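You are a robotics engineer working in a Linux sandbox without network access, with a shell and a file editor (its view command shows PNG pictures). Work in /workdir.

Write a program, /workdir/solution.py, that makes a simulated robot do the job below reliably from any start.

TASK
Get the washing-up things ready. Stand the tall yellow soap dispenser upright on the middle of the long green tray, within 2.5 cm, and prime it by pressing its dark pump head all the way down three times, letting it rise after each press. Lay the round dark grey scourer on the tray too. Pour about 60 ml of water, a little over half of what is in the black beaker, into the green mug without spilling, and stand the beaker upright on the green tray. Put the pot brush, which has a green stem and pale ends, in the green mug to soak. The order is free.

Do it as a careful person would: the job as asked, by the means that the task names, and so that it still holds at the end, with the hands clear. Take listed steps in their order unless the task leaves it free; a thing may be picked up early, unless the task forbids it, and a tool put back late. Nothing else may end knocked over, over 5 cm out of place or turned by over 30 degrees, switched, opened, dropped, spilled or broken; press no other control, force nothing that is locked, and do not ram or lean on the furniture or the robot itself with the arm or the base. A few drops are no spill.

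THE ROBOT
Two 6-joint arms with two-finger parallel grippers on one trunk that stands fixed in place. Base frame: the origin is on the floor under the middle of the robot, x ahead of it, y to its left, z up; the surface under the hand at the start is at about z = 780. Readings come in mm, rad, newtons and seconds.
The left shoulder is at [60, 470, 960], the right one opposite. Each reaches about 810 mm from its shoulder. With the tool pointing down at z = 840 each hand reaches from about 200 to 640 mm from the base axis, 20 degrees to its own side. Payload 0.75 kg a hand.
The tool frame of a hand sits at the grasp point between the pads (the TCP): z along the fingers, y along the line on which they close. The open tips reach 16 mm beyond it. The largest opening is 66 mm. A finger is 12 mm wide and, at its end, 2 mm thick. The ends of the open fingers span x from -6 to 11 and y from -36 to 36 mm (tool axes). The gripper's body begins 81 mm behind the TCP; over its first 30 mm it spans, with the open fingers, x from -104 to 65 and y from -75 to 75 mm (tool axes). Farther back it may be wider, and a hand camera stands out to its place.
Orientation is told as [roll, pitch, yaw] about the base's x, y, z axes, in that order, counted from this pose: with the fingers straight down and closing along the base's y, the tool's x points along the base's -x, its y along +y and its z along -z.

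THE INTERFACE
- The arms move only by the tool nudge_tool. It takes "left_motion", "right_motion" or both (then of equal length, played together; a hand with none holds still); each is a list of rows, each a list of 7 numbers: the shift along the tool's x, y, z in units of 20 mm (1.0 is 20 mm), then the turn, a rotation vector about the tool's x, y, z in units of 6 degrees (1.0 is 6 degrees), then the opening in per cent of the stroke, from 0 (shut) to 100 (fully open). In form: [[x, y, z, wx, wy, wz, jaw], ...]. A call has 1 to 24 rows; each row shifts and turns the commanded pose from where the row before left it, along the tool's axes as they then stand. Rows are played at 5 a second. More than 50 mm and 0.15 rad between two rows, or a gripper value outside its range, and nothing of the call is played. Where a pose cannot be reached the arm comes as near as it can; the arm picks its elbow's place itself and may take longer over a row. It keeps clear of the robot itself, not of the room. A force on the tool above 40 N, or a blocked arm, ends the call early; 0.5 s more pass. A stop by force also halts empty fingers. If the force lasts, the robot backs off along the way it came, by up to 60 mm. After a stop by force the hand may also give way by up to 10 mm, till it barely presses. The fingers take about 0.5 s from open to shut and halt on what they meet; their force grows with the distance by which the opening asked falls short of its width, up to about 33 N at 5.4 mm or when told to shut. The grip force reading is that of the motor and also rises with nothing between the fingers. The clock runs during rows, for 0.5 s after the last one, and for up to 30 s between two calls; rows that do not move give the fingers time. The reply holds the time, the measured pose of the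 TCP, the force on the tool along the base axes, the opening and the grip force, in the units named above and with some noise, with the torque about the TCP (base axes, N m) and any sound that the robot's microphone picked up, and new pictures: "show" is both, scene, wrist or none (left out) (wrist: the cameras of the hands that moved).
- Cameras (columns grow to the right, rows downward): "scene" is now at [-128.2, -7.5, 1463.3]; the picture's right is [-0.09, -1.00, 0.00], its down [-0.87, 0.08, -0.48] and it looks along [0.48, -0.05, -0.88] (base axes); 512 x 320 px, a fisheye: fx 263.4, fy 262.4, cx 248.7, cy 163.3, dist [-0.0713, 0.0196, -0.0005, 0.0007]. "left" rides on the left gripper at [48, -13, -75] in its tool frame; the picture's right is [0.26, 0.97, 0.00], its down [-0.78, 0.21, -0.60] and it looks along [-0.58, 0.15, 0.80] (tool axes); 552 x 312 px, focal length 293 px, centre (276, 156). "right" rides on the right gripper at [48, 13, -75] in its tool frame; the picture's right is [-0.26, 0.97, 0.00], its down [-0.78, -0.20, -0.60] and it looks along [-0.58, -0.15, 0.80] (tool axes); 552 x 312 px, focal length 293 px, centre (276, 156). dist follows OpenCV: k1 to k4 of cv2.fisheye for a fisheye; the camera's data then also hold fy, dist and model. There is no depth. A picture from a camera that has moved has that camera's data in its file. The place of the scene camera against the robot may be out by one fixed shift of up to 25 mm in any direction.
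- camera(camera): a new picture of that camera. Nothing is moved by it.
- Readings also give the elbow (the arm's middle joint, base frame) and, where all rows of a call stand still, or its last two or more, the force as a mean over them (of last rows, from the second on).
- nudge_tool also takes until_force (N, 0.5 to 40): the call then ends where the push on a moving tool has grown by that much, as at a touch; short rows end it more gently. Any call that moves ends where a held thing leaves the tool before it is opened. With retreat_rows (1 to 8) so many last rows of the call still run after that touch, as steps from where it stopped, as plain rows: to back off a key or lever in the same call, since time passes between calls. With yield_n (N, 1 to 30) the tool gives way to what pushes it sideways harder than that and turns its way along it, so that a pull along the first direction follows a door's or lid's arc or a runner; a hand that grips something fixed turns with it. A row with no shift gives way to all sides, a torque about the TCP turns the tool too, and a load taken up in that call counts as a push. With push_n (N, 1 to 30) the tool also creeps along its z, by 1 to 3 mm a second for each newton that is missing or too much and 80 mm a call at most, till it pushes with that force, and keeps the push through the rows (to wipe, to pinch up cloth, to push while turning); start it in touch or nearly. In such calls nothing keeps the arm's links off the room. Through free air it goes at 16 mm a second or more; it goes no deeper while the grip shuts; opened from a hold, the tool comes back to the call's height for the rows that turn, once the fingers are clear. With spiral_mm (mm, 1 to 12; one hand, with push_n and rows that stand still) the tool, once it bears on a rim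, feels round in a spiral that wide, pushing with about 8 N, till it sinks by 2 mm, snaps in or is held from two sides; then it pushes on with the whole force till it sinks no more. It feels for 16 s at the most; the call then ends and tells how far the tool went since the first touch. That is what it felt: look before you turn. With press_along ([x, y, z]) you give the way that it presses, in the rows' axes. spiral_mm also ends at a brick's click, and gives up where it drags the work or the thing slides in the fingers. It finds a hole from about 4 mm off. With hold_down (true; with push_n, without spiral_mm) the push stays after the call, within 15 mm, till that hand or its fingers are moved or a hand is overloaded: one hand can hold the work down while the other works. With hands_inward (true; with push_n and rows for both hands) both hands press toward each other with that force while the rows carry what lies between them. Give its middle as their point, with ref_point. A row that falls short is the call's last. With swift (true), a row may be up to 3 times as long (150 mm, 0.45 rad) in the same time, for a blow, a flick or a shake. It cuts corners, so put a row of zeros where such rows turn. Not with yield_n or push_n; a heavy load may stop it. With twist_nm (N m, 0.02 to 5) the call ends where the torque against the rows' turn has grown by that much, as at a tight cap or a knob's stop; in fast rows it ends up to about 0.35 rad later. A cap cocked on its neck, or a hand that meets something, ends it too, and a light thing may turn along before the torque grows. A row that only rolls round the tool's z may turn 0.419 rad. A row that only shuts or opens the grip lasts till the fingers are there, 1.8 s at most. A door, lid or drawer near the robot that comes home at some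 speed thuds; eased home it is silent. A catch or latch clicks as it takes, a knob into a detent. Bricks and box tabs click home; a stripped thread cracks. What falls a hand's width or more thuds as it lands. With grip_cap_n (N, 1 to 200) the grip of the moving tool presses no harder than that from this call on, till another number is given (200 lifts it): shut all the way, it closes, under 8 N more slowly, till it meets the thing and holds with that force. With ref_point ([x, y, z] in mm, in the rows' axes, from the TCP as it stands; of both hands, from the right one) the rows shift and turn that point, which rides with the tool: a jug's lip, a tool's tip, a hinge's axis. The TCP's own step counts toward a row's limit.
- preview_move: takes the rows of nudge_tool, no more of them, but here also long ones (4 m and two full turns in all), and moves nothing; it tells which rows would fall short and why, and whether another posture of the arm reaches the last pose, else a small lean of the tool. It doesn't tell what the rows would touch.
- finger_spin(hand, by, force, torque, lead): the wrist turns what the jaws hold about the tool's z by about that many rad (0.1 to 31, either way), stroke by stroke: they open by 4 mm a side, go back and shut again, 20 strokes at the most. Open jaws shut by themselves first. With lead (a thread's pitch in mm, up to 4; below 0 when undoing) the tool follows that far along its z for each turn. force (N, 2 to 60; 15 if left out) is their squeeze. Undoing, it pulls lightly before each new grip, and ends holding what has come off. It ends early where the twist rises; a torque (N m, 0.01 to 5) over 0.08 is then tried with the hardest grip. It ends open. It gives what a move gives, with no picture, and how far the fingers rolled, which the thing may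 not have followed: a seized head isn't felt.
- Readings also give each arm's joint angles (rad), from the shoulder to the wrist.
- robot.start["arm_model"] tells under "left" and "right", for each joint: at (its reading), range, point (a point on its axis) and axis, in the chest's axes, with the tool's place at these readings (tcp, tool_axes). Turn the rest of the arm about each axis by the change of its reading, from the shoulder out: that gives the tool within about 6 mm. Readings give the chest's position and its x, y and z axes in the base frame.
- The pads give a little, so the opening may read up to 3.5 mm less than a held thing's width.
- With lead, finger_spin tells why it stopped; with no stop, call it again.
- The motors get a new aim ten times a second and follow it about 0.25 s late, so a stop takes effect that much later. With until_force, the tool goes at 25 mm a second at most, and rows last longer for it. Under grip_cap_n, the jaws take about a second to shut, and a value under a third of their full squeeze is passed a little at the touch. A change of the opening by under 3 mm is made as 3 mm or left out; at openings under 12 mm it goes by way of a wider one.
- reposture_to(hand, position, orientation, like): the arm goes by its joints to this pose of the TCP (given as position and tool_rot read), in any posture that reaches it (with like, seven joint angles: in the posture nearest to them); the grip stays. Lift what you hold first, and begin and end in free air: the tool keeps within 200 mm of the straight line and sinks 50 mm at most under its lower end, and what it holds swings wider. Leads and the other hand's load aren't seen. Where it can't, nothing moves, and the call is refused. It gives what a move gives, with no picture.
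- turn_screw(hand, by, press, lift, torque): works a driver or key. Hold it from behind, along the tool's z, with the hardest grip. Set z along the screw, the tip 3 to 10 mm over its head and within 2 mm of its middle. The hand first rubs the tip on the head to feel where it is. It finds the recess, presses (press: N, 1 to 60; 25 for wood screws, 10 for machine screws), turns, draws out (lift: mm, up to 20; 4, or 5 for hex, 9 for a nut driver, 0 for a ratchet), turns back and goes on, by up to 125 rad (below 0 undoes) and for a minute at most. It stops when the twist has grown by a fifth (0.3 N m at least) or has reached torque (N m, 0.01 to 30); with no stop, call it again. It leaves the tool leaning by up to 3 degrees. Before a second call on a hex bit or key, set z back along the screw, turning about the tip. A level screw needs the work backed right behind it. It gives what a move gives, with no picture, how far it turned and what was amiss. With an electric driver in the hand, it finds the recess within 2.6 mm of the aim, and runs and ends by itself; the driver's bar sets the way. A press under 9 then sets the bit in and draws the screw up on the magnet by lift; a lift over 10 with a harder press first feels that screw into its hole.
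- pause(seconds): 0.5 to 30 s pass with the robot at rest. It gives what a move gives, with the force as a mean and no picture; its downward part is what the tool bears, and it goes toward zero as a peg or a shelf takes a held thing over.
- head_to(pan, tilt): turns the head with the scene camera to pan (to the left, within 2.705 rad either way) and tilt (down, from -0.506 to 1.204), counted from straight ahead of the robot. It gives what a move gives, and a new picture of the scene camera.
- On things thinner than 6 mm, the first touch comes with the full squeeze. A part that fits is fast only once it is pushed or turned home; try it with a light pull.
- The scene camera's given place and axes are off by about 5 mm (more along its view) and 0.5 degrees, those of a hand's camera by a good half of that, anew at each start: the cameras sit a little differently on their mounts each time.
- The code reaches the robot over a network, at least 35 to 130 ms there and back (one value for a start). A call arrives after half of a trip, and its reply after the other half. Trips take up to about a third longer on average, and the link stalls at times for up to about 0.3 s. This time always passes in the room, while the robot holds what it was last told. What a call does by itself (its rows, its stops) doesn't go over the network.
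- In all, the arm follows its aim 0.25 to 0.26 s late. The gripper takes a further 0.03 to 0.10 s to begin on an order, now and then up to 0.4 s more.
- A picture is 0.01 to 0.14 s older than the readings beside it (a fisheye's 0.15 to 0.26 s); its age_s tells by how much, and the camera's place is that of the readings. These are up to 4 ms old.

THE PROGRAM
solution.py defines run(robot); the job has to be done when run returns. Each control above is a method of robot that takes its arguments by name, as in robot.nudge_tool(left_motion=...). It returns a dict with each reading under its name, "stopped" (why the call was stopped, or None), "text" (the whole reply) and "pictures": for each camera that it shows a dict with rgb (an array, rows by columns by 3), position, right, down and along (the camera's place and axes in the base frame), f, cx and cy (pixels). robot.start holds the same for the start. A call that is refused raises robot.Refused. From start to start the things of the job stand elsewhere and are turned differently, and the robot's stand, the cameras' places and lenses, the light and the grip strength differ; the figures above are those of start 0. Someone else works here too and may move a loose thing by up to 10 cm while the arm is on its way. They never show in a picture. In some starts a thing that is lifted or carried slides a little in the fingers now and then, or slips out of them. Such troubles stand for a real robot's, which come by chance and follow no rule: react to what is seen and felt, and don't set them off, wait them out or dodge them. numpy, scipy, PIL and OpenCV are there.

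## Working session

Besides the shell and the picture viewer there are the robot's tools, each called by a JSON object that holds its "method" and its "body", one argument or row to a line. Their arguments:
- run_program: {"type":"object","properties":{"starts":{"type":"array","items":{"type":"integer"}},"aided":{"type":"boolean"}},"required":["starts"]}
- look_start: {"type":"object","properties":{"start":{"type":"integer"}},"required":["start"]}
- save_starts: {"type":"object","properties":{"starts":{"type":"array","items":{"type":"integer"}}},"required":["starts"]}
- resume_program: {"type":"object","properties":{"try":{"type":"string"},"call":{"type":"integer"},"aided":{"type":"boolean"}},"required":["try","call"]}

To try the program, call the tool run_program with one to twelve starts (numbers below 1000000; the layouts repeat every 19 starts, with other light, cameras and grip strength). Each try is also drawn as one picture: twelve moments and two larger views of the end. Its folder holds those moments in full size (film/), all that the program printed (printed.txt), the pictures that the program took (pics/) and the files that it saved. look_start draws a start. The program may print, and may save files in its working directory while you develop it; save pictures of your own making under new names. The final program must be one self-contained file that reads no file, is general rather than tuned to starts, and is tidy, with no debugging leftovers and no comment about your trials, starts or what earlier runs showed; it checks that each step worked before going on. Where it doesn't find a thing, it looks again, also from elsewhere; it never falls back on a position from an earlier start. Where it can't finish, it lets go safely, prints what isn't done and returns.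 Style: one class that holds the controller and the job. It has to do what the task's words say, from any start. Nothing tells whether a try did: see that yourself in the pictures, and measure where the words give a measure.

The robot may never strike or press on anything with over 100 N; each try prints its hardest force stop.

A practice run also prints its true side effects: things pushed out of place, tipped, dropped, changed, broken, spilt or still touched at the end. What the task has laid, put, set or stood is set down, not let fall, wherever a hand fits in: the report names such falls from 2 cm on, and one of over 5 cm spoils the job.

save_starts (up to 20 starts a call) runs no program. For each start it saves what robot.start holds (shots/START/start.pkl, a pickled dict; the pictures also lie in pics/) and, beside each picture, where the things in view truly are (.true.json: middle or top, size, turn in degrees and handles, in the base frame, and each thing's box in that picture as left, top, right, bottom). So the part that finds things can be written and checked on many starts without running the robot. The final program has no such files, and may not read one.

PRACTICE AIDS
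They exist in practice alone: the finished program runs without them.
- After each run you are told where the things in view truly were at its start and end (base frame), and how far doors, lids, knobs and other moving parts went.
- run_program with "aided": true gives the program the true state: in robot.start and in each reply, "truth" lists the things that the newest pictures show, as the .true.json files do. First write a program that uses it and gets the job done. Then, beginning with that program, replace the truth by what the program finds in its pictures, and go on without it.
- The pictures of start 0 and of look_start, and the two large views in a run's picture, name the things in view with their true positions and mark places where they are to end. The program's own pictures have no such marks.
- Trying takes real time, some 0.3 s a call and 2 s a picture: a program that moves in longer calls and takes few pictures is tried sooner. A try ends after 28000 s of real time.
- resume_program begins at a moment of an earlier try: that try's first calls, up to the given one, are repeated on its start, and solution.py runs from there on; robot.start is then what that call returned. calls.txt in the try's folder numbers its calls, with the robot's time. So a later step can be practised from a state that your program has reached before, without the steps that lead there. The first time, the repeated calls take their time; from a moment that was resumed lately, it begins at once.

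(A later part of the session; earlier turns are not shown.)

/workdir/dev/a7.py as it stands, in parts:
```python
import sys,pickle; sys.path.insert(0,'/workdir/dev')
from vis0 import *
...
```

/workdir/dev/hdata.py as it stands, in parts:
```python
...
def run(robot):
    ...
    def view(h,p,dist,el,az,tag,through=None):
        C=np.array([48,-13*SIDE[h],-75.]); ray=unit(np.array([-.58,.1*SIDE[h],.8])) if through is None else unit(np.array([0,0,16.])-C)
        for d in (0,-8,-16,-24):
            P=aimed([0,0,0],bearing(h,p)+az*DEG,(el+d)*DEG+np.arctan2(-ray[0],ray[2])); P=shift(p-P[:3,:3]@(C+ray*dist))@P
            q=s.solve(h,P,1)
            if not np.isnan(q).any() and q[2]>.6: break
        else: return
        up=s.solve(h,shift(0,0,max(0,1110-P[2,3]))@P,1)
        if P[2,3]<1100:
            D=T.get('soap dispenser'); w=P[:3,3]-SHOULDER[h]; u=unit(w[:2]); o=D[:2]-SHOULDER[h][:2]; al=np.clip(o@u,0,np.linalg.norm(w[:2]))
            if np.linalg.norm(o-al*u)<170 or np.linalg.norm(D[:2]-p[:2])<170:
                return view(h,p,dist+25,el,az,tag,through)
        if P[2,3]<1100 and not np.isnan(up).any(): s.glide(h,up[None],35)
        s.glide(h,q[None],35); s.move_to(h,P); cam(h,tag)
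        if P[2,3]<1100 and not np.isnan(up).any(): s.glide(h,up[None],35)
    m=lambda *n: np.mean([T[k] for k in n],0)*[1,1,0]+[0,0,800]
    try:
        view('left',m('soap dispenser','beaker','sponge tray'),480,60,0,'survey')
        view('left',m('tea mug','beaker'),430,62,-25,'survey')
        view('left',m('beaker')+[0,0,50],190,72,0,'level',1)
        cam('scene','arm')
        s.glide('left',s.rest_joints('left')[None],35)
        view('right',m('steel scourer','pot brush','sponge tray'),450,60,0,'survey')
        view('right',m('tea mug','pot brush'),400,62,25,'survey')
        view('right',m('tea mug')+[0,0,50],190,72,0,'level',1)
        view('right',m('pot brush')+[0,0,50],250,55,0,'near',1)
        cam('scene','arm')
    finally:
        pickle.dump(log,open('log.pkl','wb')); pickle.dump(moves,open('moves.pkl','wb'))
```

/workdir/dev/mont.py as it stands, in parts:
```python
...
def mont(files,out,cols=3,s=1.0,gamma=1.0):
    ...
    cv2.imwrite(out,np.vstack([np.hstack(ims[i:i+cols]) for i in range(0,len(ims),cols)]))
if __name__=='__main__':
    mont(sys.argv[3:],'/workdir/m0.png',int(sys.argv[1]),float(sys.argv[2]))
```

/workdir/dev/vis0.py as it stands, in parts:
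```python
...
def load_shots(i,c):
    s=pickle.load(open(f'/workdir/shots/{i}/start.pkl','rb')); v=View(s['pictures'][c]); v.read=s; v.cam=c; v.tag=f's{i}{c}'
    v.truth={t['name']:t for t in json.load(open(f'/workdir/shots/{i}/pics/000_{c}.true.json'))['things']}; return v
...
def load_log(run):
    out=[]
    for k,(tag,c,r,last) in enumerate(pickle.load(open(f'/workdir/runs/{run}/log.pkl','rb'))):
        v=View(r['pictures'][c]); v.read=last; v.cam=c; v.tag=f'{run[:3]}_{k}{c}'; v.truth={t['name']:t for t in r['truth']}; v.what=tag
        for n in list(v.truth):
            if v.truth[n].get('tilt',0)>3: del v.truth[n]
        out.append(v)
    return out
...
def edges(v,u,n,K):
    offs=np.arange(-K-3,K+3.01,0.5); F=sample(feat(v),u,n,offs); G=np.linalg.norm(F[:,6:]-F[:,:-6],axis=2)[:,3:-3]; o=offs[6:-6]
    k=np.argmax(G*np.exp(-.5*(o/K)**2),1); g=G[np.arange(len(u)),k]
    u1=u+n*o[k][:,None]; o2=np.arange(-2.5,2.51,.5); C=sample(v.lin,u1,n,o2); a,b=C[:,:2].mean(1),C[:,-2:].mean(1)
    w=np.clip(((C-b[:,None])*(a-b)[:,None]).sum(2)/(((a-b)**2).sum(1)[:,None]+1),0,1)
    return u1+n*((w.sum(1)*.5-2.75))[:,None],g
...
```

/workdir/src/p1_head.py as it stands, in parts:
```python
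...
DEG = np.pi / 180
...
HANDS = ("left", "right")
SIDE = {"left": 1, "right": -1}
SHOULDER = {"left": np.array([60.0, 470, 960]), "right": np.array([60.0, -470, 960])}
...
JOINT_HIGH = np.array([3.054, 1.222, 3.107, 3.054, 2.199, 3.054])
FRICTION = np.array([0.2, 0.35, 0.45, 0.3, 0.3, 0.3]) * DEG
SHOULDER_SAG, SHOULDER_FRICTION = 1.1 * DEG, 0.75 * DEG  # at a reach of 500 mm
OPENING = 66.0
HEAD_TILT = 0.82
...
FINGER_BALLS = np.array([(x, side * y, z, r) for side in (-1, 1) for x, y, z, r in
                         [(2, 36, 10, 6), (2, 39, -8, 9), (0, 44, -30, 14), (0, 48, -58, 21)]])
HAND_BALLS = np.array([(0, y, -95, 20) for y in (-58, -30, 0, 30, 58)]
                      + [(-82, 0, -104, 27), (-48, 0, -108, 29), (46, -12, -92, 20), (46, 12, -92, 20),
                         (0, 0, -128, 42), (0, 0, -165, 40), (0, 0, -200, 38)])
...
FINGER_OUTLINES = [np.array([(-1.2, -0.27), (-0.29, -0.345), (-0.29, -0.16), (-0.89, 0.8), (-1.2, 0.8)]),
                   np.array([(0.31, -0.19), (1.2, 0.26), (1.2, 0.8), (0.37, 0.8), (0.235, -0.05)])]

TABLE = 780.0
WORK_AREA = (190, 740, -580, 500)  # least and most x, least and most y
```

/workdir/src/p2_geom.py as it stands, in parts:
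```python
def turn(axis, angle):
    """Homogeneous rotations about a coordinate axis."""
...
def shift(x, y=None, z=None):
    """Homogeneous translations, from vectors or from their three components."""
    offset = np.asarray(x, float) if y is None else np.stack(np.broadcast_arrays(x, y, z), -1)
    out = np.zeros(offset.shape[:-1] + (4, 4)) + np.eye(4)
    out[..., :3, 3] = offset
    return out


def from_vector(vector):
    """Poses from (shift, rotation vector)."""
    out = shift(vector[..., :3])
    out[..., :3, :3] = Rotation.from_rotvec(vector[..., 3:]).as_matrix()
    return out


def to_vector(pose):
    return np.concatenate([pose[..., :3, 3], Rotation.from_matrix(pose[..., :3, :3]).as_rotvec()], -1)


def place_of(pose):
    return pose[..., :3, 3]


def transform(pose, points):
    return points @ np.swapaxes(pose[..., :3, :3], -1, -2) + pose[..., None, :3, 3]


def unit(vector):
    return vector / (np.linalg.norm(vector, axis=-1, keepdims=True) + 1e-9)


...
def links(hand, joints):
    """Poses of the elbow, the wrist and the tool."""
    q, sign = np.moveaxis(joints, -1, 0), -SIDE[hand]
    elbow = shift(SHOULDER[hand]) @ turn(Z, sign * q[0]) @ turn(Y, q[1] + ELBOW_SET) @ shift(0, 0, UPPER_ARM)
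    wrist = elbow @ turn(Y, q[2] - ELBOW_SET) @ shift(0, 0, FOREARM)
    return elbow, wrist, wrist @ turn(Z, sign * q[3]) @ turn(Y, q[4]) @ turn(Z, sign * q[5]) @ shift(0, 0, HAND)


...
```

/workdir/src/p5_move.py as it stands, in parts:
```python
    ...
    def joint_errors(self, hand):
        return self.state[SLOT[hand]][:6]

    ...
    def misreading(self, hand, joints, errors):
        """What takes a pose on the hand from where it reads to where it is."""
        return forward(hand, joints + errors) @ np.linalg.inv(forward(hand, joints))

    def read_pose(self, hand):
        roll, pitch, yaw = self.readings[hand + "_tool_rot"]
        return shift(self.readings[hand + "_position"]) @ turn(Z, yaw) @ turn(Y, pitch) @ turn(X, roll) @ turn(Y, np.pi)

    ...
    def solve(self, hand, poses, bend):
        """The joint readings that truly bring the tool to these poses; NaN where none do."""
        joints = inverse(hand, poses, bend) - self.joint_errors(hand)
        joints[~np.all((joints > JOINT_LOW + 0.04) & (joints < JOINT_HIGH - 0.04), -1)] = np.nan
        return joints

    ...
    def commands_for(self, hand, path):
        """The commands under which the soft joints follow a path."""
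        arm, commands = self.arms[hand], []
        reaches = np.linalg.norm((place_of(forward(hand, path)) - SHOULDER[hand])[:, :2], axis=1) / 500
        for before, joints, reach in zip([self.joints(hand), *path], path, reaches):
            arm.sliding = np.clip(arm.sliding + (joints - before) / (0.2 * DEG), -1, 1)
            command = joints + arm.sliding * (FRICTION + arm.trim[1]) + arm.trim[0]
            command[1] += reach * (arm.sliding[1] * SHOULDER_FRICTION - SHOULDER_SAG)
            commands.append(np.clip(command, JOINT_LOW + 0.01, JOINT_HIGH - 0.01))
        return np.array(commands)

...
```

View /workdir/m0.png

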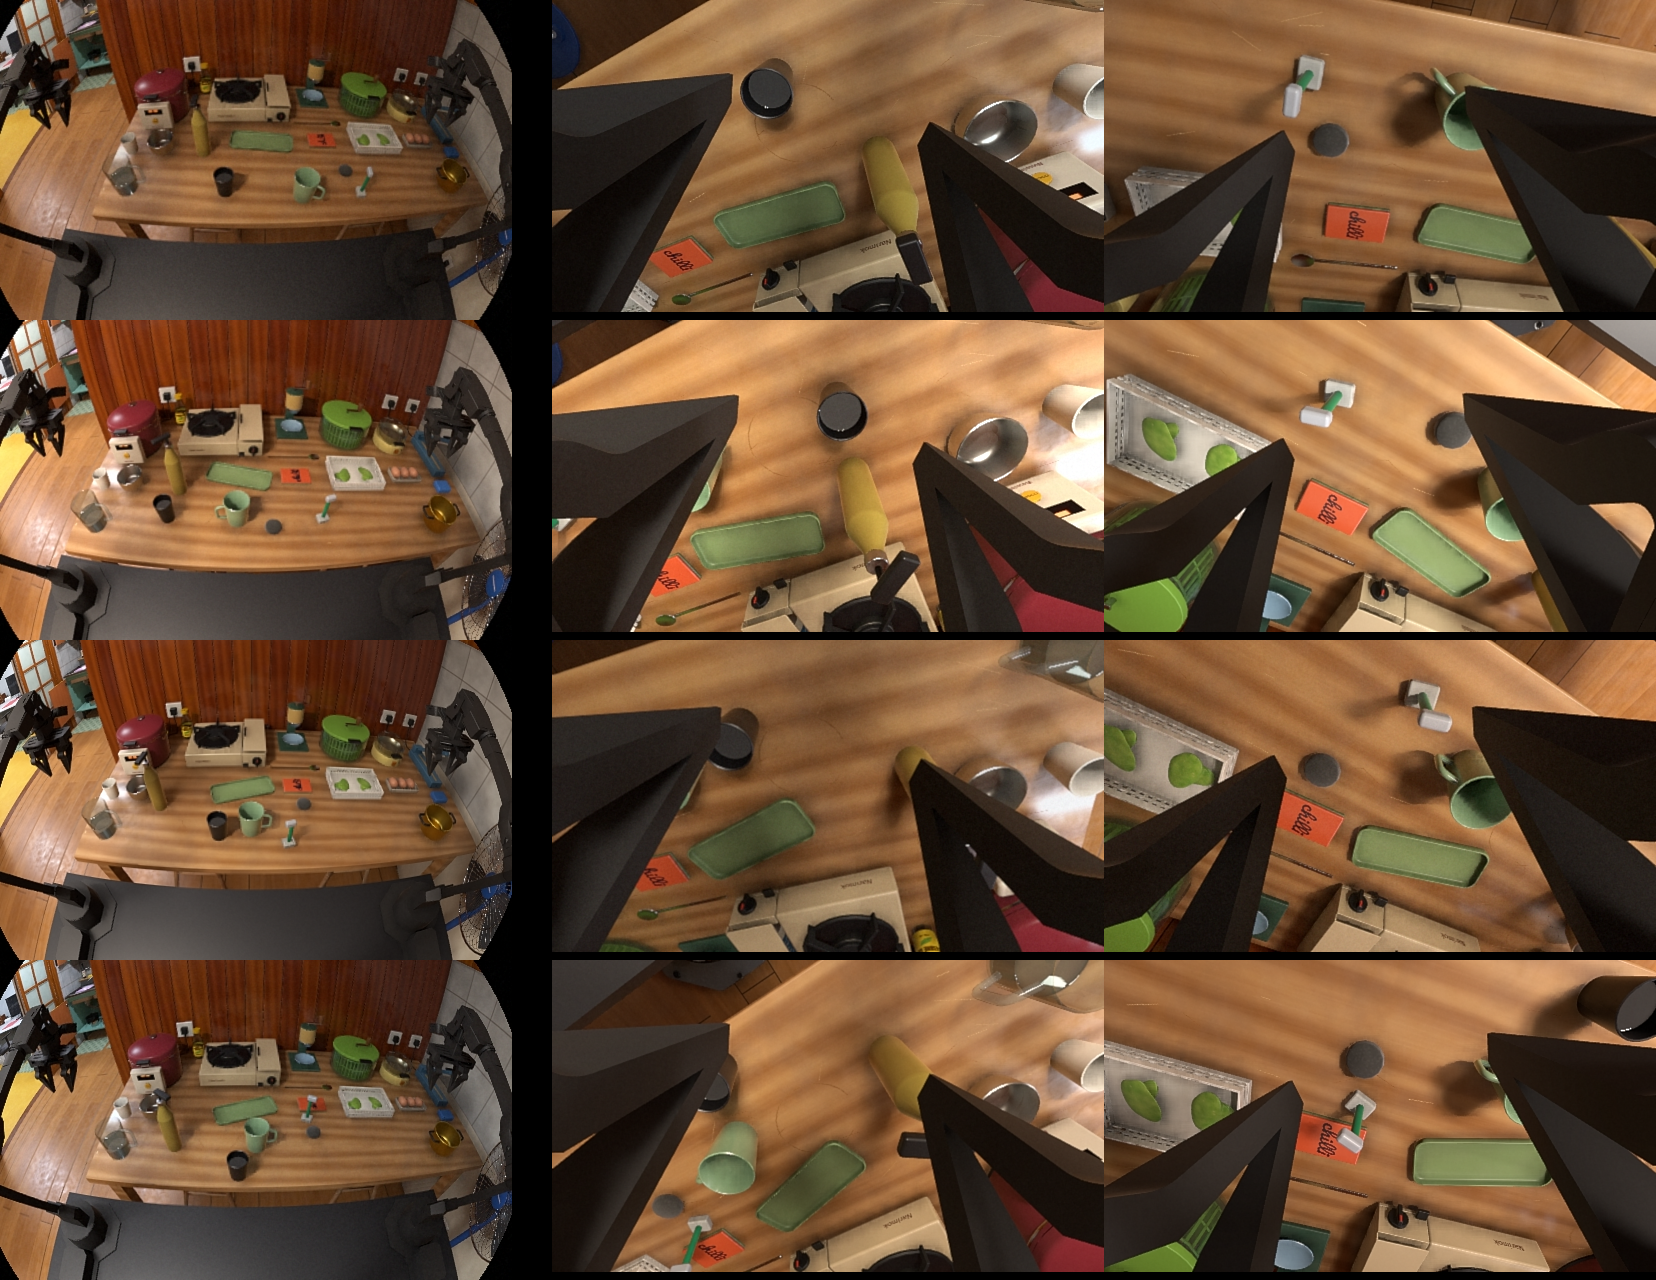

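```bash
cd /workdir; python3 - <<'E'
import re
p='src/p1_head.py'; s=open(p).read()
s=s.replace('''FRICTION = np.array([0.2, 0.35, 0.45, 0.3, 0.3, 0.3]) * DEG
SHOULDER_SAG, SHOULDER_FRICTION = 1.1 * DEG, 0.75 * DEG  # at a reach of 500 mm
''','''FRICTION = np.array([0.2, 0.4, 0.5, 0.2, 0.28, 0.25]) * DEG
FRICTION_BY_REACH = np.array([0, 0.74, 0, 0, 0, 0]) * DEG / 500
SAG_BY_REACH = np.array([0, 1.42, 0.37, 0, 0, 0]) * DEG / 500
TRIM_RANGE = np.array([[[-3], [-0.3]], [[3], [1.5]]]) * DEG  # of the sag and the friction learnt on the way
''')
s=s[:s.index('TABLE = 780.0')]+'''# The table and the things on it.
TABLE = 780.0
WORK_AREA = (200, 720, -570, 480)  # least and most x, least and most y
FLOOR = 4.0  # the thickness of the tray's, the mug's and the beaker's floor
# The colours of things against the table's wood, as mixtures of normal distributions:
# weight, then the middle and the spread of (redness, greenness, lightness).
COLOURS = {
    "wood": [(0.8, (0, 0, 0), (0.05, 0.05, 0.2)), (0.2, (0, 0, -0.3), (0.1, 0.08, 0.35))],
    "other": [(1.0, (-0.1, 0, -0.3), (0.4, 0.4, 0.8))],
    "yellow": [(1.0, (-0.1, 0.42, -0.2), (0.06, 0.12, 0.25))],
    "green": [(0.7, (-0.45, 0.5, -0.1), (0.08, 0.12, 0.3)), (0.3, (-0.25, 0.3, -0.4), (0.08, 0.1, 0.3))],
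    "black": [(1.0, (-0.2, 0, -1.3), (0.15, 0.12, 0.35))],
    "grey": [(1.0, (-0.26, -0.02, -0.55), (0.06, 0.06, 0.22))],
    "pale": [(1.0, (-0.29, -0.02, 0.3), (0.06, 0.05, 0.25))],
    "stem": [(1.0, (-0.8, 0.7, -0.5), (0.3, 0.3, 0.3))],
}
'''
open(p,'w').write(s)
p='src/p5_move.py'; s=open(p).read()
s=s.replace('''[:, :2], axis=1) / 500
''','''[:, :2], axis=1)
''').replace('''            command = joints + arm.sliding * (FRICTION + arm.trim[1]) + arm.trim[0]
            command[1] += reach * (arm.sliding[1] * SHOULDER_FRICTION - SHOULDER_SAG)
''','''            command = (joints + arm.trim[0] - reach * SAG_BY_REACH
                       + arm.sliding * (arm.trim[1] + FRICTION + reach * FRICTION_BY_REACH))
''').replace('''        return self.state[SLOT[hand]][:6]''','''        return self.state[SLOT[hand + " joints"]]''')
open(p,'w').write(s)
E
cat > src/p3_shapes.py <<'E'


def lathe(*rings):
    """Points on a round body, from rings (radius, height)."""
    angles = np.linspace(0, 2 * np.pi, 48, endpoint=False)
    return np.array([(r * np.cos(a), r * np.sin(a), z) for r, z in rings for a in angles])


def slab(*layers, middle=0.0):
    """Points on a block, from layers (half length, half width, corner radius, height)."""
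    return np.array([(middle + sx * (x - r + r * np.cos(a)), sy * (y - r + r * np.sin(a)), z)
                     for x, y, r, z in layers for sx in (-1, 1) for sy in (-1, 1)
                     for a in np.linspace(0, np.pi / 2, 5)])


def bar(half_length, half_width, bottom, top, middle=0.0):
    """Points on a level bar with rounded edges."""
    return slab(*[(half_length - inset, half_width - inset, 3.5 - inset, z) for inset, z in
                  [(3, bottom), (0, bottom + 3), (0, top - 3), (3, top)]], middle=middle)


def part(points, colour, use="place"):
    """A convex part; its outline tells the thing's "place", its "turn", or both."""
    return SimpleNamespace(points=points, colour=colour, use=use)


# Each thing's parts, in a frame at the middle of its foot.
PARTS = {
    "tray": [part(slab((118, 43, 16.7, 0), (120, 47.5, 20.7, 16)), "green", "place, turn")],
    "dispenser": [part(lathe((27.1, 0), (27.1, 148.6), (11.8, 192.4)), "yellow"),
                  part(lathe((11.8, 192.4), (11.8, 203)), "yellow"),
                  part(lathe((12.5, 203), (12.5, 215)), None),
                  part(bar(30.5, 9.5, 239.5, 251, middle=17.5), "black", "turn")],
    "mug": [part(lathe((31.7, 0), (39.8, 95)), "green"),
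            part(slab((17, 4.5, 2, 70), (17, 4.5, 2, 79), middle=51), "green", "turn"),
            part(slab((4, 4.5, 2, 28), (4, 4.5, 2, 72), middle=64), "green", "turn")],
    "beaker": [part(lathe((25.2, 0), (31.8, 85)), "black")],
    "brush": [part(slab((21, 16, 4, 0), (16, 14, 4, 18.4)), "pale", "place, turn"),
              part(lathe((5.9, 18.4), (5.9, 103)), "stem"),
              part(bar(17.4, 7.2, 103, 118), "pale", "place, turn")],
    "scourer": [part(lathe((20.3, 0), (26.6, 8), (26.6, 18), (15.5, 26)), "grey")],
}
HEIGHT = {name: max(piece.points[:, Z].max() for piece in parts) for name, parts in PARTS.items()}
# Upright cylinders (x, radius, bottom, top) that cover each thing.
COLUMNS = {
    "tray": [],
    "dispenser": [(0, 28, 0, 165), (0, 20, 165, 190), (0, 13, 190, 239)],
    "pump": [(0, 13, 239, 251), (20, 12, 239, 251), (38, 12, 239, 251)],
    "mug": [(0, 40, 0, 95), (55, 15, 20, 82)],
    "beaker": [(0, 32, 0, 85)],
    "brush": [(0, 25, 0, 19), (0, 7, 19, 103), (0, 18, 103, 118)],
    "scourer": [(0, 27, 0, 26)],
}
# The inside of the vessels: the radius at the table's height and at the rim.
INSIDE = {"beaker": (23.2, 29.8), "mug": (29.2, 37.3)}

# What the filter estimates, and how far each may be out at first.
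DOUBT = {
    "scene": [15, 15, 15] + [0.6 * DEG] * 3,
    **{hand: [2, 2, 2.5] + [0.4 * DEG] * 3 for hand in HANDS},
    **{hand + " joints": np.array([1.5, 1.3, 1.6, 2.5, 2.5, 2.5]) * DEG for hand in HANDS},
    "picture": [0.7, 0.7, 0.7] + [0.15 * DEG] * 3,
    "table": [3],
    **{name: [40, 40, 0.3] for name in PARTS},
}
ENDS = np.cumsum([len(spread) for spread in DOUBT.values()])
SLOT = {key: slice(end - len(DOUBT[key]), end) for key, end in zip(DOUBT, ENDS)}


def project(view, camera, points):
    """The pixels and depths of points, seen from a camera pose."""
    local = (points - camera[..., None, :3, 3]) @ camera[..., :3, :3]
    depth = local[..., Z]
    flat = local[..., :2] / np.maximum(depth, 1)[..., None]
    if view.fisheye is not None:
        radius = np.hypot(flat[..., :1], flat[..., 1:]) + 1e-9
        angle = np.arctan(radius)
        flat = flat * (angle * np.polyval([*view.fisheye[::-1], 1], angle * angle) / radius)
    return flat * view.focal + view.centre, depth


def pick(image, pixels):
    """The image's values at the nearest pixels; beyond the border, the border's."""
    columns = np.clip(pixels[..., 0] + 0.5, 0, image.shape[1] - 1).astype(int)
    rows = np.clip(pixels[..., 1] + 0.5, 0, image.shape[0] - 1).astype(int)
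    return image[rows, columns]


def profile(image, pixels, normals, offsets):
    """The image's values along the normals through pixels, smoothed sideways."""
    total = 0
    for side in (-1, 0, 1):
        grid = (pixels + side * normals[:, ::-1] * [1, -1])[:, None] + normals[:, None] * offsets[:, None]
        total = total + cv2.remap(image, grid.astype(np.float32), None, cv2.INTER_LINEAR,
                                  borderMode=cv2.BORDER_REPLICATE)
    return total / 3


def hull_of(camera, points):
    """The corners of a convex body's outline, in order; None if it is not all ahead of the camera."""
    local = (points - place_of(camera)) @ camera[:3, :3]
    if local[:, Z].min() < 10:
        return None
    return points[cv2.convexHull(np.float32(1000 * local[:, :2] / local[:, 2:]), returnPoints=False)[:, 0]]


def rim_points(camera, corners, spacing):
    """Points spaced along an outline as it is seen (in rad), with its outward normals."""
    rays = corners - place_of(camera)
    ranges = np.linalg.norm(rays, axis=1)
    onward = np.roll(rays, -1, 0)
    lengths = np.linalg.norm(unit(onward) - unit(rays), axis=1) + 1e-9
    starts = np.cumsum(lengths) - lengths
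    count = int(lengths.sum() / spacing) + 3
    marks = (np.arange(count) + 0.5) * lengths.sum() / count
    side = np.searchsorted(starts, marks) - 1
    share = (marks - starts[side]) / lengths[side]
    share = share * ranges[side] / (share * ranges[side] + (1 - share) * np.roll(ranges, -1)[side])
    return corners[side] + share[:, None] * (onward - rays)[side], unit(np.cross(onward, rays))[side]


def within(camera, corners, points):
    """Whether points are seen inside an outline."""
    rays = corners - place_of(camera)
    return np.all(unit(points - place_of(camera)) @ unit(np.cross(np.roll(rays, -1, 0), rays)).T < 0.004, 1)
E
cat > src/p4_see.py <<'E'

    # Seeing

    def stance(self, name, state=None):
        """The pose of a thing's foot."""
        state, thing = self.state if state is None else state, self.things[name]
        if thing.hand:
            return self.tool(thing.hand) @ thing.grip
        x, y, yaw = state[SLOT[name]]
        return shift(x, y, TABLE + state[SLOT["table"]][0] + thing.lift) @ turn(Z, yaw)

    def forget(self, key, spread):
        """Untie a part of the state from the rest, with a new doubt."""
        slot = SLOT[key]
        self.doubt[slot, :] = self.doubt[:, slot] = 0
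        self.doubt[slot, slot] = np.diag(np.square(spread))

    def camera_pose(self, view, state):
        pose = view.given @ from_vector(state[..., SLOT[view.camera]] + state[..., SLOT["picture"]])
        if view.camera == "scene":
            return pose
        return self.misreading(view.camera, view.joints, state[..., SLOT[view.camera + " joints"]]) @ pose

    def camera_slopes(self, view, state):
        """How the camera shifts and turns, in its own axes, with each part of the state."""
        moved = self.camera_pose(view, state + 1e-4 * np.eye(len(state)))
        return to_vector(np.linalg.inv(self.camera_pose(view, state)) @ moved).T / 1e-4

    def take(self, camera):
        """A new picture, with the likelihood of each colour at each pixel."""
        picture = self.robot.camera(camera=camera)["pictures"][camera]
        given = shift(picture["position"])
        left, _, right = np.linalg.svd(np.column_stack([picture["right"], picture["down"], picture["along"]]))
        given[:3, :3] = left @ right
        view = SimpleNamespace(camera=camera, given=given, rgb=picture["rgb"].astype(np.float32),
                               focal=np.array([picture["f"], picture.get("fy", picture["f"])]),
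                               centre=np.array([picture["cx"], picture["cy"]]) - 0.5, fisheye=picture.get("dist"),
                               joints=None if camera == "scene" else self.joints(camera))
        red, green, blue = np.moveaxis(np.log(cv2.GaussianBlur(view.rgb, (0, 0), 0.6) + 8), -1, 0)
        view.shades = np.dstack([red - green, 2.25 * green - blue - 1.25 * red, (red + green + blue) / 3])
        self.cover(view, self.state)
        bare, depth = project(view, self.camera_pose(view, self.state), self.cells[self.relief < 1])
        bare = bare[(depth > 0) & (pick(view.owner, bare) < 0) & (pick(view.depth, bare) > 0)]
        if len(bare) > 40 or camera not in self.wood:
            self.wood[camera] = np.median(pick(view.shades, bare), 0) if len(bare) else self.wood["scene"]
        odds = {colour: sum(weight / np.prod(spread) * np.exp(-0.5 * np.sum(
            ((view.shades - self.wood[camera] - middle) / spread) ** 2, -1)) for weight, middle, spread in mixture)
            for colour, mixture in COLOURS.items()}
        view.colours = {colour: np.float32(odds[colour] / (odds[colour] + odds["other"] + 1e-30
                                                           + (colour != "wood") * odds["wood"])) for colour in odds}
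        return view

    def cover(self, view, state):
        """Paint which thing or arm is expected in front at each pixel, and how far away."""
        camera, patches = self.camera_pose(view, state), []
        for number, (name, thing) in enumerate(self.things.items()):
            for piece in PARTS[name] if thing.found else []:
                points = transform(self.stance(name, state), piece.points)
                pixels, depth = project(view, camera, points)
                if depth.min() > 10:
                    patches.append((1e4 if name == "tray" else depth.mean(), number, cv2.convexHull(np.float32(pixels))))
        circle = np.column_stack([np.cos(np.arange(12) * np.pi / 6), np.sin(np.arange(12) * np.pi / 6)])
        for hand in set(HANDS) - {view.camera}:
            centres, radii = self.balls(hand, self.joints(hand))
            for pixel, depth, radius in zip(*project(view, camera, centres), radii):
                if depth > 2 * radius:
                    patches.append((depth, len(PARTS), pixel + circle * (radius + 14) * view.focal / depth))
        for outline in FINGER_OUTLINES if view.camera in HANDS else []:
            patches.append((0, len(PARTS), outline * [SIDE[view.camera], 1] * view.focal + view.centre))
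        view.depth = np.full(view.rgb.shape[:2], 2e4, np.float32)
        view.owner = np.full(view.rgb.shape[:2], -1, np.float32)
        for depth, number, outline in sorted(patches, key=lambda patch: -patch[0]):
            outline = np.int32(np.clip(outline.reshape(-1, 2), -5000, 5000).round())
            for image, value in ((view.depth, depth), (view.owner, number)):
                cv2.fillConvexPoly(image, outline, float(value))
                cv2.polylines(image, [outline], True, float(value), 3 if depth else 12)
        view.depth[:2] = view.depth[-2:] = view.depth[:, :2] = view.depth[:, -2:] = 0

    def in_sight(self, view, name, pixels, depth):
        front = pick(view.depth, pixels)
        own = pick(view.owner, pixels) == list(PARTS).index(name)
        return (depth > 20) & (front > 0) & (own | (front > depth))

    def outline(self, view, camera, name, stance, use, count):
        """About count points on a thing's outline: a list of (colour, points, normals, middle)."""
        hulls = [(piece, hull_of(camera, transform(stance, piece.points))) for piece in PARTS[name]]
        hulls = [(piece, corners) for piece, corners in hulls if corners is not None]
        chosen = [(piece, corners) for piece, corners in hulls if use in piece.use]
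        length = sum(np.linalg.norm(np.diff(unit(corners - place_of(camera)), axis=0), axis=1).sum()
                     for _, corners in chosen)
        found = []
        for piece, corners in chosen:
            points, normals = rim_points(camera, corners, max(length / count, 1.5 / view.focal[0]))
            free = np.ones(len(points), bool)
            for other, other_corners in hulls:
                if other is not piece and (use == "place" or other.use != use):
                    free &= ~within(camera, other_corners, points)
            if free.any():
                found.append((piece.colour, points[free], normals[free], transform(stance, piece.points).mean(0)))
        return found

    def match(self, view, cameras, name, stance, offsets=np.zeros(3), use="place"):
        """How well a thing fits the picture, for several cameras or offsets: (contrast, share in sight)."""
        camera = cameras.reshape(-1, 4, 4)[0]
        total = seen = np.zeros(np.broadcast_shapes(cameras.shape[:-2], offsets.shape[:-1]))
        count = 0
        for colour, points, normals, middle in self.outline(view, camera, name, stance, use, 44):
            if colour is None:
                continue
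            gap = np.maximum(2.5, 1.3 * np.linalg.norm(points - place_of(camera), axis=1) / view.focal[0])[:, None]
            room = np.sum((points - middle) * normals, 1, keepdims=True)
            inward = np.minimum(np.where(np.arange(len(points))[:, None] % 2, gap, 3 * gap), 0.8 * room)
            outward = np.where(np.arange(len(points))[:, None] % 2, 1.2 * gap, 3 * gap)
            inner, depth = project(view, cameras, points - inward * normals + offsets[..., None, :])
            outer, _ = project(view, cameras, points + outward * normals + offsets[..., None, :])
            visible = self.in_sight(view, name, inner, depth) & self.in_sight(view, name, outer, depth)
            contrast = pick(view.colours[colour], inner) - pick(view.colours[colour], outer)
            total, seen, count = total + np.sum(contrast * visible, -1), seen + visible.sum(-1), count + len(points)
        return total / np.maximum(seen, max(0.35 * count, 1)), seen / max(count, 1)

    def search(self, view, camera, name, stance, reach, step, turns=(0,)):
        """The best fit of a thing near a stance: (contrast, share in sight, stance)."""
        ticks = np.arange(-(reach // step), reach // step + 1) * step
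        offsets = np.array([(x, y, 0) for x in ticks for y in ticks], float)
        best = (-1, 0, stance)
        for angle in turns:
            turned = stance @ turn(Z, angle)
            contrast, share = self.match(view, camera, name, turned, offsets)
            index = np.argmax(contrast - 0.03 * np.linalg.norm(offsets, axis=1) / reach)
            if contrast[index] > best[0]:
                best = (contrast[index], share[index], shift(offsets[index]) @ turned)
        return best

    def hunt(self, view, camera, name, middles, reach):
        """The best fit of a thing anywhere near some points."""
        long = name == "tray"
        turns = np.arange(0, np.pi, 15 * DEG) if long else (0,)
        starts = [shift(x, y, place_of(self.stance(name))[Z]) @ turn(Z, self.state[SLOT[name]][2]) for x, y in middles]
        fits = [self.search(view, camera, name, start, reach, 14 if long else 7, turns) for start in starts]
        fits = [self.search(view, camera, name, fit[2], 12, 3, np.arange(-9, 10, 3) * DEG if long else (0,))
                for fit in sorted(fits, key=lambda fit: -fit[0])[:3]]
        return max(fits, key=lambda fit: fit[0])

    def align(self, view):
        """A state near the estimate in which the known things roughly fit the picture."""
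        slopes = self.camera_slopes(view, self.state)
        spread = slopes @ self.doubt @ slopes.T
        if np.sqrt(np.trace(spread[3:, 3:])) < 1.2 * DEG:
            return self.state.copy()
        root, camera = np.linalg.cholesky(spread), self.camera_pose(view, self.state)
        random = np.random.default_rng(0)
        best = np.zeros((1, 6))
        for count, scatter in ((5000, 1.15), (1500, 0.4), (1000, 0.2), (700, 0.1), (500, 0.05)):
            tries = np.vstack([best, best[random.integers(len(best), size=count)]
                               + scatter * random.normal(size=(count, 6))])
            cameras = camera @ from_vector(tries @ root.T)
            score = -0.012 * np.sum(tries ** 2, 1)
            for name in self.standing():
                contrast, share = self.match(view, cameras, name, self.stance(name))
                score += contrast * np.sqrt(share)
            best = tries[np.argsort(-score)[:count // 100]]
        return self.state + self.doubt @ slopes.T @ np.linalg.solve(spread, root @ best[0])

    def standing(self):
        return [name for name, thing in self.things.items() if thing.found and not thing.hand]

    def recognise(self, view, guess, name):
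        """Look for a thing where it is expected and round about, and put its place in the guess."""
        thing, camera = self.things[name], self.camera_pose(view, guess)
        if thing.found:
            expected = self.stance(name)
            contrast, share, stance = self.search(view, camera, name, expected, 6, 1.5)
            if self.match(view, camera, name, expected)[1] < 0.25:
                return False
            elsewhere = self.hunt(view, camera, name, [place_of(expected)[:2]], 120) if contrast < 0.75 else (0, 0, None)
            moved = elsewhere[0] > max(contrast + 0.15, 0.45) and elsewhere[1] > 0.3
            if not moved and contrast < 0.25:
                thing.missed += share > 0.5
                return False
        else:
            middles = itertools.product(*[np.arange(low + 85, high, 175) for low, high in np.reshape(WORK_AREA, (2, 2))])
            elsewhere, moved = self.hunt(view, camera, name, list(middles), 91), True
            if elsewhere[0] < 0.4 or elsewhere[1] < 0.5:
                return False
        if moved:
            stance = elsewhere[2]
            thing.found, thing.votes = True, np.zeros(len(TURNS))
            self.state[SLOT[name]] = *place_of(stance)[:2], np.arctan2(stance[Y, X], stance[X, X])
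            self.forget(name, DOUBT[name])
        guess[SLOT[name]] = *place_of(stance)[:2], self.state[SLOT[name]][2]
        thing.missed = 0
        return True

    def vote_on_turn(self, view, guess, name):
        """Weigh how a thing is turned, by its handle, nozzle or long side."""
        thing, camera, slot = self.things[name], self.camera_pose(view, guess), SLOT[name].stop - 1
        foot = shift(place_of(self.stance(name, guess)))
        weight = min(1, 300 / np.linalg.norm(place_of(foot) - place_of(camera)))
        fits = np.array([self.match(view, camera, name, foot @ turn(Z, angle), use="turn") for angle in TURNS])
        thing.votes += weight * (fits[:, 0] - 0.15) * np.sqrt(fits[:, 1])
        best = TURNS[thing.votes.argmax()]
        if name in ("mug", "dispenser") or abs(np.sin(best - guess[slot])) > 0.3:
            self.state[slot] = guess[slot] = best
            self.doubt[slot, :] = self.doubt[:, slot] = 0
            self.doubt[slot, slot] = DOUBT[name][2] ** 2

    def find_edges(self, view, colour, pixels, normals, reach):
        """How far along the normals the picture's edges lie, and how clear they are (0 to 1)."""
        offsets = np.arange(-reach - 1.5, reach + 1.6, 0.5)
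        shades = profile(view.shades, pixels, normals, offsets) * [1.5, 0.9, 0.6]
        strength = np.linalg.norm(shades[:, 6:] - shades[:, :-6], axis=2)
        if colour:
            likeness = profile(view.colours[colour], pixels, normals, offsets)
            strength *= 0.5 + np.clip(likeness[:, :-6] - likeness[:, 6:], -0.3, 1)
        offsets = offsets[3:-3]
        best = np.argmax(strength * np.exp(-0.5 * (offsets / reach) ** 2), 1)
        across = profile(view.rgb, pixels + normals * offsets[best, None], normals, np.arange(-2.5, 2.6, 0.5))
        inner, outer = across[:, :2].mean(1, keepdims=True), across[:, -2:].mean(1, keepdims=True)
        blend = np.clip(np.sum((across - outer) * (inner - outer), 2) / (np.sum((inner - outer) ** 2, 2) + 1), 0, 1)
        return offsets[best] + blend.sum(1) / 2 - 2.75, np.clip(strength[np.arange(len(best)), best] / 0.25, 0, 1)

    def edge_equations(self, view, guess, name, slopes, reach):
        """What a thing's edges say about the state: (slopes, misses, weights), in pixels."""
        camera, stance = self.camera_pose(view, guess), self.stance(name, guess)
        equations = []
        for colour, points, normals, _ in self.outline(view, camera, name, stance, "place", 160):
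            pixels, depth = project(view, camera, points)
            nudged = [project(view, camera, points + 0.1 * way)[0] - pixels
                      for way in (*np.eye(3), np.cross(normals, unit(points - place_of(camera))), normals)]
            across = unit(nudged[3][:, ::-1] * [1, -1])
            across *= np.sign(np.sum(across * nudged[4], 1, keepdims=True))
            visible = np.all([self.in_sight(view, name, pixels + side * across, depth) for side in (-3, 3)], 0)
            if not visible.any():
                continue
            pull = np.column_stack([np.sum(step * across, 1) / 0.1 for step in nudged[:3]])
            rows = -np.hstack([pull @ camera[:3, :3], np.cross(points - place_of(camera), pull) @ camera[:3, :3]]) @ slopes
            rows[:, SLOT["table"]] = pull[:, 2:]
            rows[:, SLOT[name]][:, :2] = pull[:, :2]
            if name in ("tray", "brush"):
                rows[:, SLOT[name]][:, 2] = np.cross(points - place_of(stance), pull)[:, Z]
            misses, clarity = self.find_edges(view, colour, pixels, across, reach)
            weights = clarity ** 2 / (0.45 ** 2 + (0.35 * view.focal[0] / depth) ** 2)
            equations.append((rows[visible], misses[visible], weights[visible]))
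        if not equations:
            return np.zeros((0, len(guess))), np.zeros(0), np.zeros(0)
        rows, misses, weights = (np.concatenate(column) for column in zip(*equations))
        return rows, misses, weights * min(0.35, 16 / len(rows))

    def fit_outlines(self, view, guess, names):
        """Update the filter from the edges of these things."""
        prior = np.linalg.inv(self.doubt)
        for reach in (4, 3, 2, 2) if view.camera == "scene" else (8, 6, 4, 3, 2):
            slopes = self.camera_slopes(view, guess)
            rows, misses, weights = (np.concatenate(column) for column in zip(
                *[self.edge_equations(view, guess, name, slopes, reach) for name in names]))
            step = np.zeros(len(guess))
            for _ in range(4):
                trusted = rows.T * weights / (1 + ((misses - rows @ step) / (0.4 * reach)) ** 2)
                knowledge = prior + trusted @ rows
                step = np.linalg.solve(knowledge, trusted @ misses + prior @ (self.state - guess))
            guess = guess + step
        self.state, self.doubt = guess, np.linalg.inv(knowledge)

    def carve(self, view):
        """Lower the relief of the clutter wherever the picture shows wood or a known thing beyond it."""
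        pixels, depth = project(view, self.camera_pose(view, self.state), self.cells + RELIEF_LEVELS[:, None, None] * [0, 0, 1])
        owner, front = pick(view.owner, pixels), pick(view.depth, pixels)
        wood = pick(cv2.blur(view.colours["wood"], (3, 3)), pixels) > 0.5
        open_view = (depth > 30) & (front > depth)
        self.clear |= open_view & np.where(owner < 0, wood, owner < len(PARTS))
        self.blocked |= open_view & (owner < 0) & ~wood
        solid = np.cumprod(self.blocked & ~self.clear, 0)
        self.relief = solid.sum(0) * RELIEF_LEVELS[1]
        self.room = None

    def look(self, camera):
        """Take a picture and learn from it; the view's "seen" names the things that it showed."""
        self.state[SLOT["picture"]] = 0
        self.forget("picture", np.multiply(DOUBT["picture"], 0.3 if camera == "scene" else 1))
        drift = np.zeros(len(self.state))
        if camera in HANDS:
            arm = self.arms[camera]
            drift[SLOT[camera + " joints"]] = 0.15 * DEG * min(1, np.linalg.norm(self.joints(camera) - arm.seen_from))
            arm.seen_from = self.joints(camera)
        for name in PARTS:
            drift[SLOT[name]] = 0.3, 0.3, 0.1 * DEG
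        self.doubt += np.diag(drift ** 2)
        view = self.take(camera)
        guess, view.seen = self.align(view), []
        for name in sorted(PARTS, key=lambda name: not self.things[name].found):
            self.cover(view, guess)
            if not self.things[name].hand and self.recognise(view, guess, name):
                view.seen.append(name)
                if any("turn" in piece.use for piece in PARTS[name]):
                    self.vote_on_turn(view, guess, name)
        if view.seen:
            self.cover(view, guess)
            self.fit_outlines(view, guess, view.seen)
            self.cover(view, self.state)
            self.carve(view)
        return view
E
cat > src/p3b_class.py <<'E'


TURNS = np.arange(36) * 10 * DEG
RELIEF_STEP = 12.0
RELIEF_LEVELS = np.arange(15) * RELIEF_STEP
RELIEF_GRID = np.arange(204, 900, RELIEF_STEP), np.arange(-660, 661, RELIEF_STEP)


class Setback(Exception):
    """A step did not work; the job looks again and goes on from what it then finds."""


class WashingUp:
    """The controller and the job."""

    def __init__(self, robot):
        self.robot, self.readings = robot, robot.start
        self.state = np.zeros(ENDS[-1])
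        self.doubt = np.diag(np.concatenate(list(DOUBT.values())) ** 2)
        self.things = {name: SimpleNamespace(found=False, hand=None, grip=None, lift=0.0, missed=0, votes=None)
                       for name in PARTS}
        self.arms = {hand: SimpleNamespace(command=None, sliding=np.zeros(6), trim=np.zeros((2, 6)), jaw=100.0,
                                           seen_from=np.zeros(6)) for hand in HANDS}
        self.wood = {}
        self.cells = np.array([(x, y, TABLE) for x in RELIEF_GRID[X] for y in RELIEF_GRID[Y]])
        self.clear = np.zeros((len(RELIEF_LEVELS), len(self.cells)), bool)
        self.blocked = self.clear.copy()
        self.relief = np.where((self.cells[:, X] < 600) & (np.abs(self.cells[:, Y]) < 450), 0.0, 1.0)
        self.room = None

    def balls(self, hand, joints):
        """Centres and radii of balls that cover the fingers, the hand and the arm."""
        elbow, wrist, tool = links(hand, joints + self.joint_errors(hand))
        shares = np.linspace(0, 1, 7)[1:, None]
        elbow, wrist = place_of(elbow)[..., None, :], place_of(wrist)[..., None, :]
        on_hand = np.vstack([FINGER_BALLS, HAND_BALLS])
        centres = [transform(tool, on_hand[:, :3]), wrist + shares * (elbow - wrist),
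                   elbow + shares[:3] * (SHOULDER[hand] - elbow)]
        return np.concatenate(centres, -2), np.r_[on_hand[:, 3], [36] * 9]
E
cat > dev/vtest.py <<'E'
import sys,pickle,glob,time,os
sys.path.insert(0,'/workdir/dev')
src=''.join(open('/workdir/src/'+f).read() for f in sorted(os.listdir('/workdir/src')) if f.endswith('.py'))
exec(compile(src,'all','exec'))
np.set_printoptions(precision=1,suppress=True,linewidth=200)
TN={'soap dispenser':'dispenser','sponge tray':'tray','tea mug':'mug','beaker':'beaker','pot brush':'brush','steel scourer':'scourer'}
def truth_of(T):
    out={}
    for t in T:
        if t['name'] in TN:
            n=TN[t['name']]; c=np.array(t['centre'][:2],float); y=t['yaw']*DEG
            if n=='mug': c-=15*np.array([np.cos(y),np.sin(y)])
            if n=='dispenser': y-=np.pi/2
            out[n]=np.r_[c,y]
    return out
class Fake:
    def __init__(s,first): s.start=first
    def camera(s,camera): return s.reply
def overlay(w,view,state=None,scale=1):
    state=w.state if state is None else state
    im=np.uint8(255*(view.rgb[...,::-1]/255)**.75).copy(); im=cv2.resize(im,None,fx=scale,fy=scale,interpolation=cv2.INTER_CUBIC); cam=w.camera_pose(view,state)
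    e=cv2.resize(np.uint8(view.owner==6),None,fx=scale,fy=scale,interpolation=0); im[(e-cv2.erode(e,None))>0]=(0,0,255)
    for n in w.things:
        if not w.things[n].found: continue
        for use in('place','turn'):
            for col,P,N,m in w.outline(view,cam,n,w.stance(n,state),use,90):
                u,d=project(view,cam,P)
                for p,v in zip(u,w.in_sight(view,n,u,d)):
                    if v: im[int((p[1]+.5)*scale),int((p[0]+.5)*scale)]=(255,255,0) if n in view.seen else (255,0,255)
    return im
def replay(d,verbose=True,keep=None):
    L=pickle.load(open(d+'/log.pkl','rb')); r=Fake(L[0][3]); w=WashingUp(r); T={}; ims=[]
    for tag,c,rep,rd in L:
        T.update(truth_of(rep['truth'])); r.reply=rep; w.readings=rd; t=time.time(); v=w.look(c); dt=time.time()-t
        cam=w.camera_pose(v,w.state)
        s=' '.join('%s%s%.2f/%.1f'%(n[:3],' ' if n in v.seen else '!',*w.match(v,cam,n,w.stance(n))) for n in PARTS if w.things[n].found and w.match(v,cam,n,w.stance(n))[1]>.2)
        if verbose: print(f'  {c:5s} {tag:6s} {dt:.1f}s',s)
        ims.append(overlay(w,v))
        if keep is not None: keep.append((w,v,w.state.copy(),T,tag))
    def ye(n): e=(w.state[SLOT[n]][2]-T[n][2])/DEG; p=180 if n in('tray','brush') else 360; return (e+p/2)%p-p/2
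    E=np.array([w.state[SLOT[n]][:2]-T[n][:2] for n in PARTS])
    print(d[-11:],'mean',E.mean(0),'rel',' '.join(f'{n[:3]}{e}' for n,e in zip(PARTS,E-E.mean(0))),'yaw',[round(ye(n)) for n in('tray','dispenser','mug','brush')],'z',w.state[SLOT['table']])
    return w,ims
if __name__=='__main__':
    from mont import mont
    for d in sys.argv[1:]:
        w,ims=replay(d,len(sys.argv)<4); mont(ims,'/workdir/m0.png',3,1)
E
python3 dev/vtest.py runs/013_start0
```

```text
  scene scene  1.3s tra 0.91/0.9 dis 0.87/1.0 mug 0.86/1.0 bea 0.73/1.0 bru 0.75/1.0 sco 0.82/1.0
  left  survey 0.6s tra 0.85/1.0 dis 0.76/0.8 bea 0.68/0.7
  left  survey 0.3s tra 0.80/0.3 dis 0.82/1.0 mug 0.81/1.0 bea 0.67/1.0 bru 0.83/0.8 sco 0.96/1.0
  left  level  0.3s tra 0.93/0.6 dis 0.59/0.4 mug 0.47/0.3 bea 0.56/1.0 sco 0.96/0.8
  scene arm    0.3s tra 0.95/0.5 dis 0.80/0.9 mug 0.83/1.0 bea 0.69/0.8 bru 0.80/1.0 sco 0.89/1.0
  right survey 0.6s tra 0.88/1.0 dis 0.26/0.3 mug 0.83/0.5 bea 0.58/1.0 bru 0.69/0.5 sco 0.91/1.0
  right survey 0.3s mug 0.67/1.0 bea 0.58/0.5 bru 0.93/1.0
  right level  0.2s mug 0.67/0.8 bea 0.61/0.7 sco 0.66/0.3
  right near   0.4s tra 0.89/0.6 dis 0.34/0.2 mug 0.69/1.0 bea 0.54/0.4 bru 0.68/1.0 sco 0.63/1.0
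  scene arm    0.3s tra 0.78/0.9 dis 0.88/1.0 mug 0.85/1.0 bea 0.72/1.0 bru 0.79/1.0 sco 0.85/1.0
/013_start0 mean [-2.7  6.1] rel tra[ 1.9 10.2] dis[3.1 1.6] mug[-1.1 -2.5] bea[ 0.7 -1.3] bru[-3.2 -3.6] sco[-1.4 -4.3] yaw [0, -14, 2, 1] z [-1.]
```

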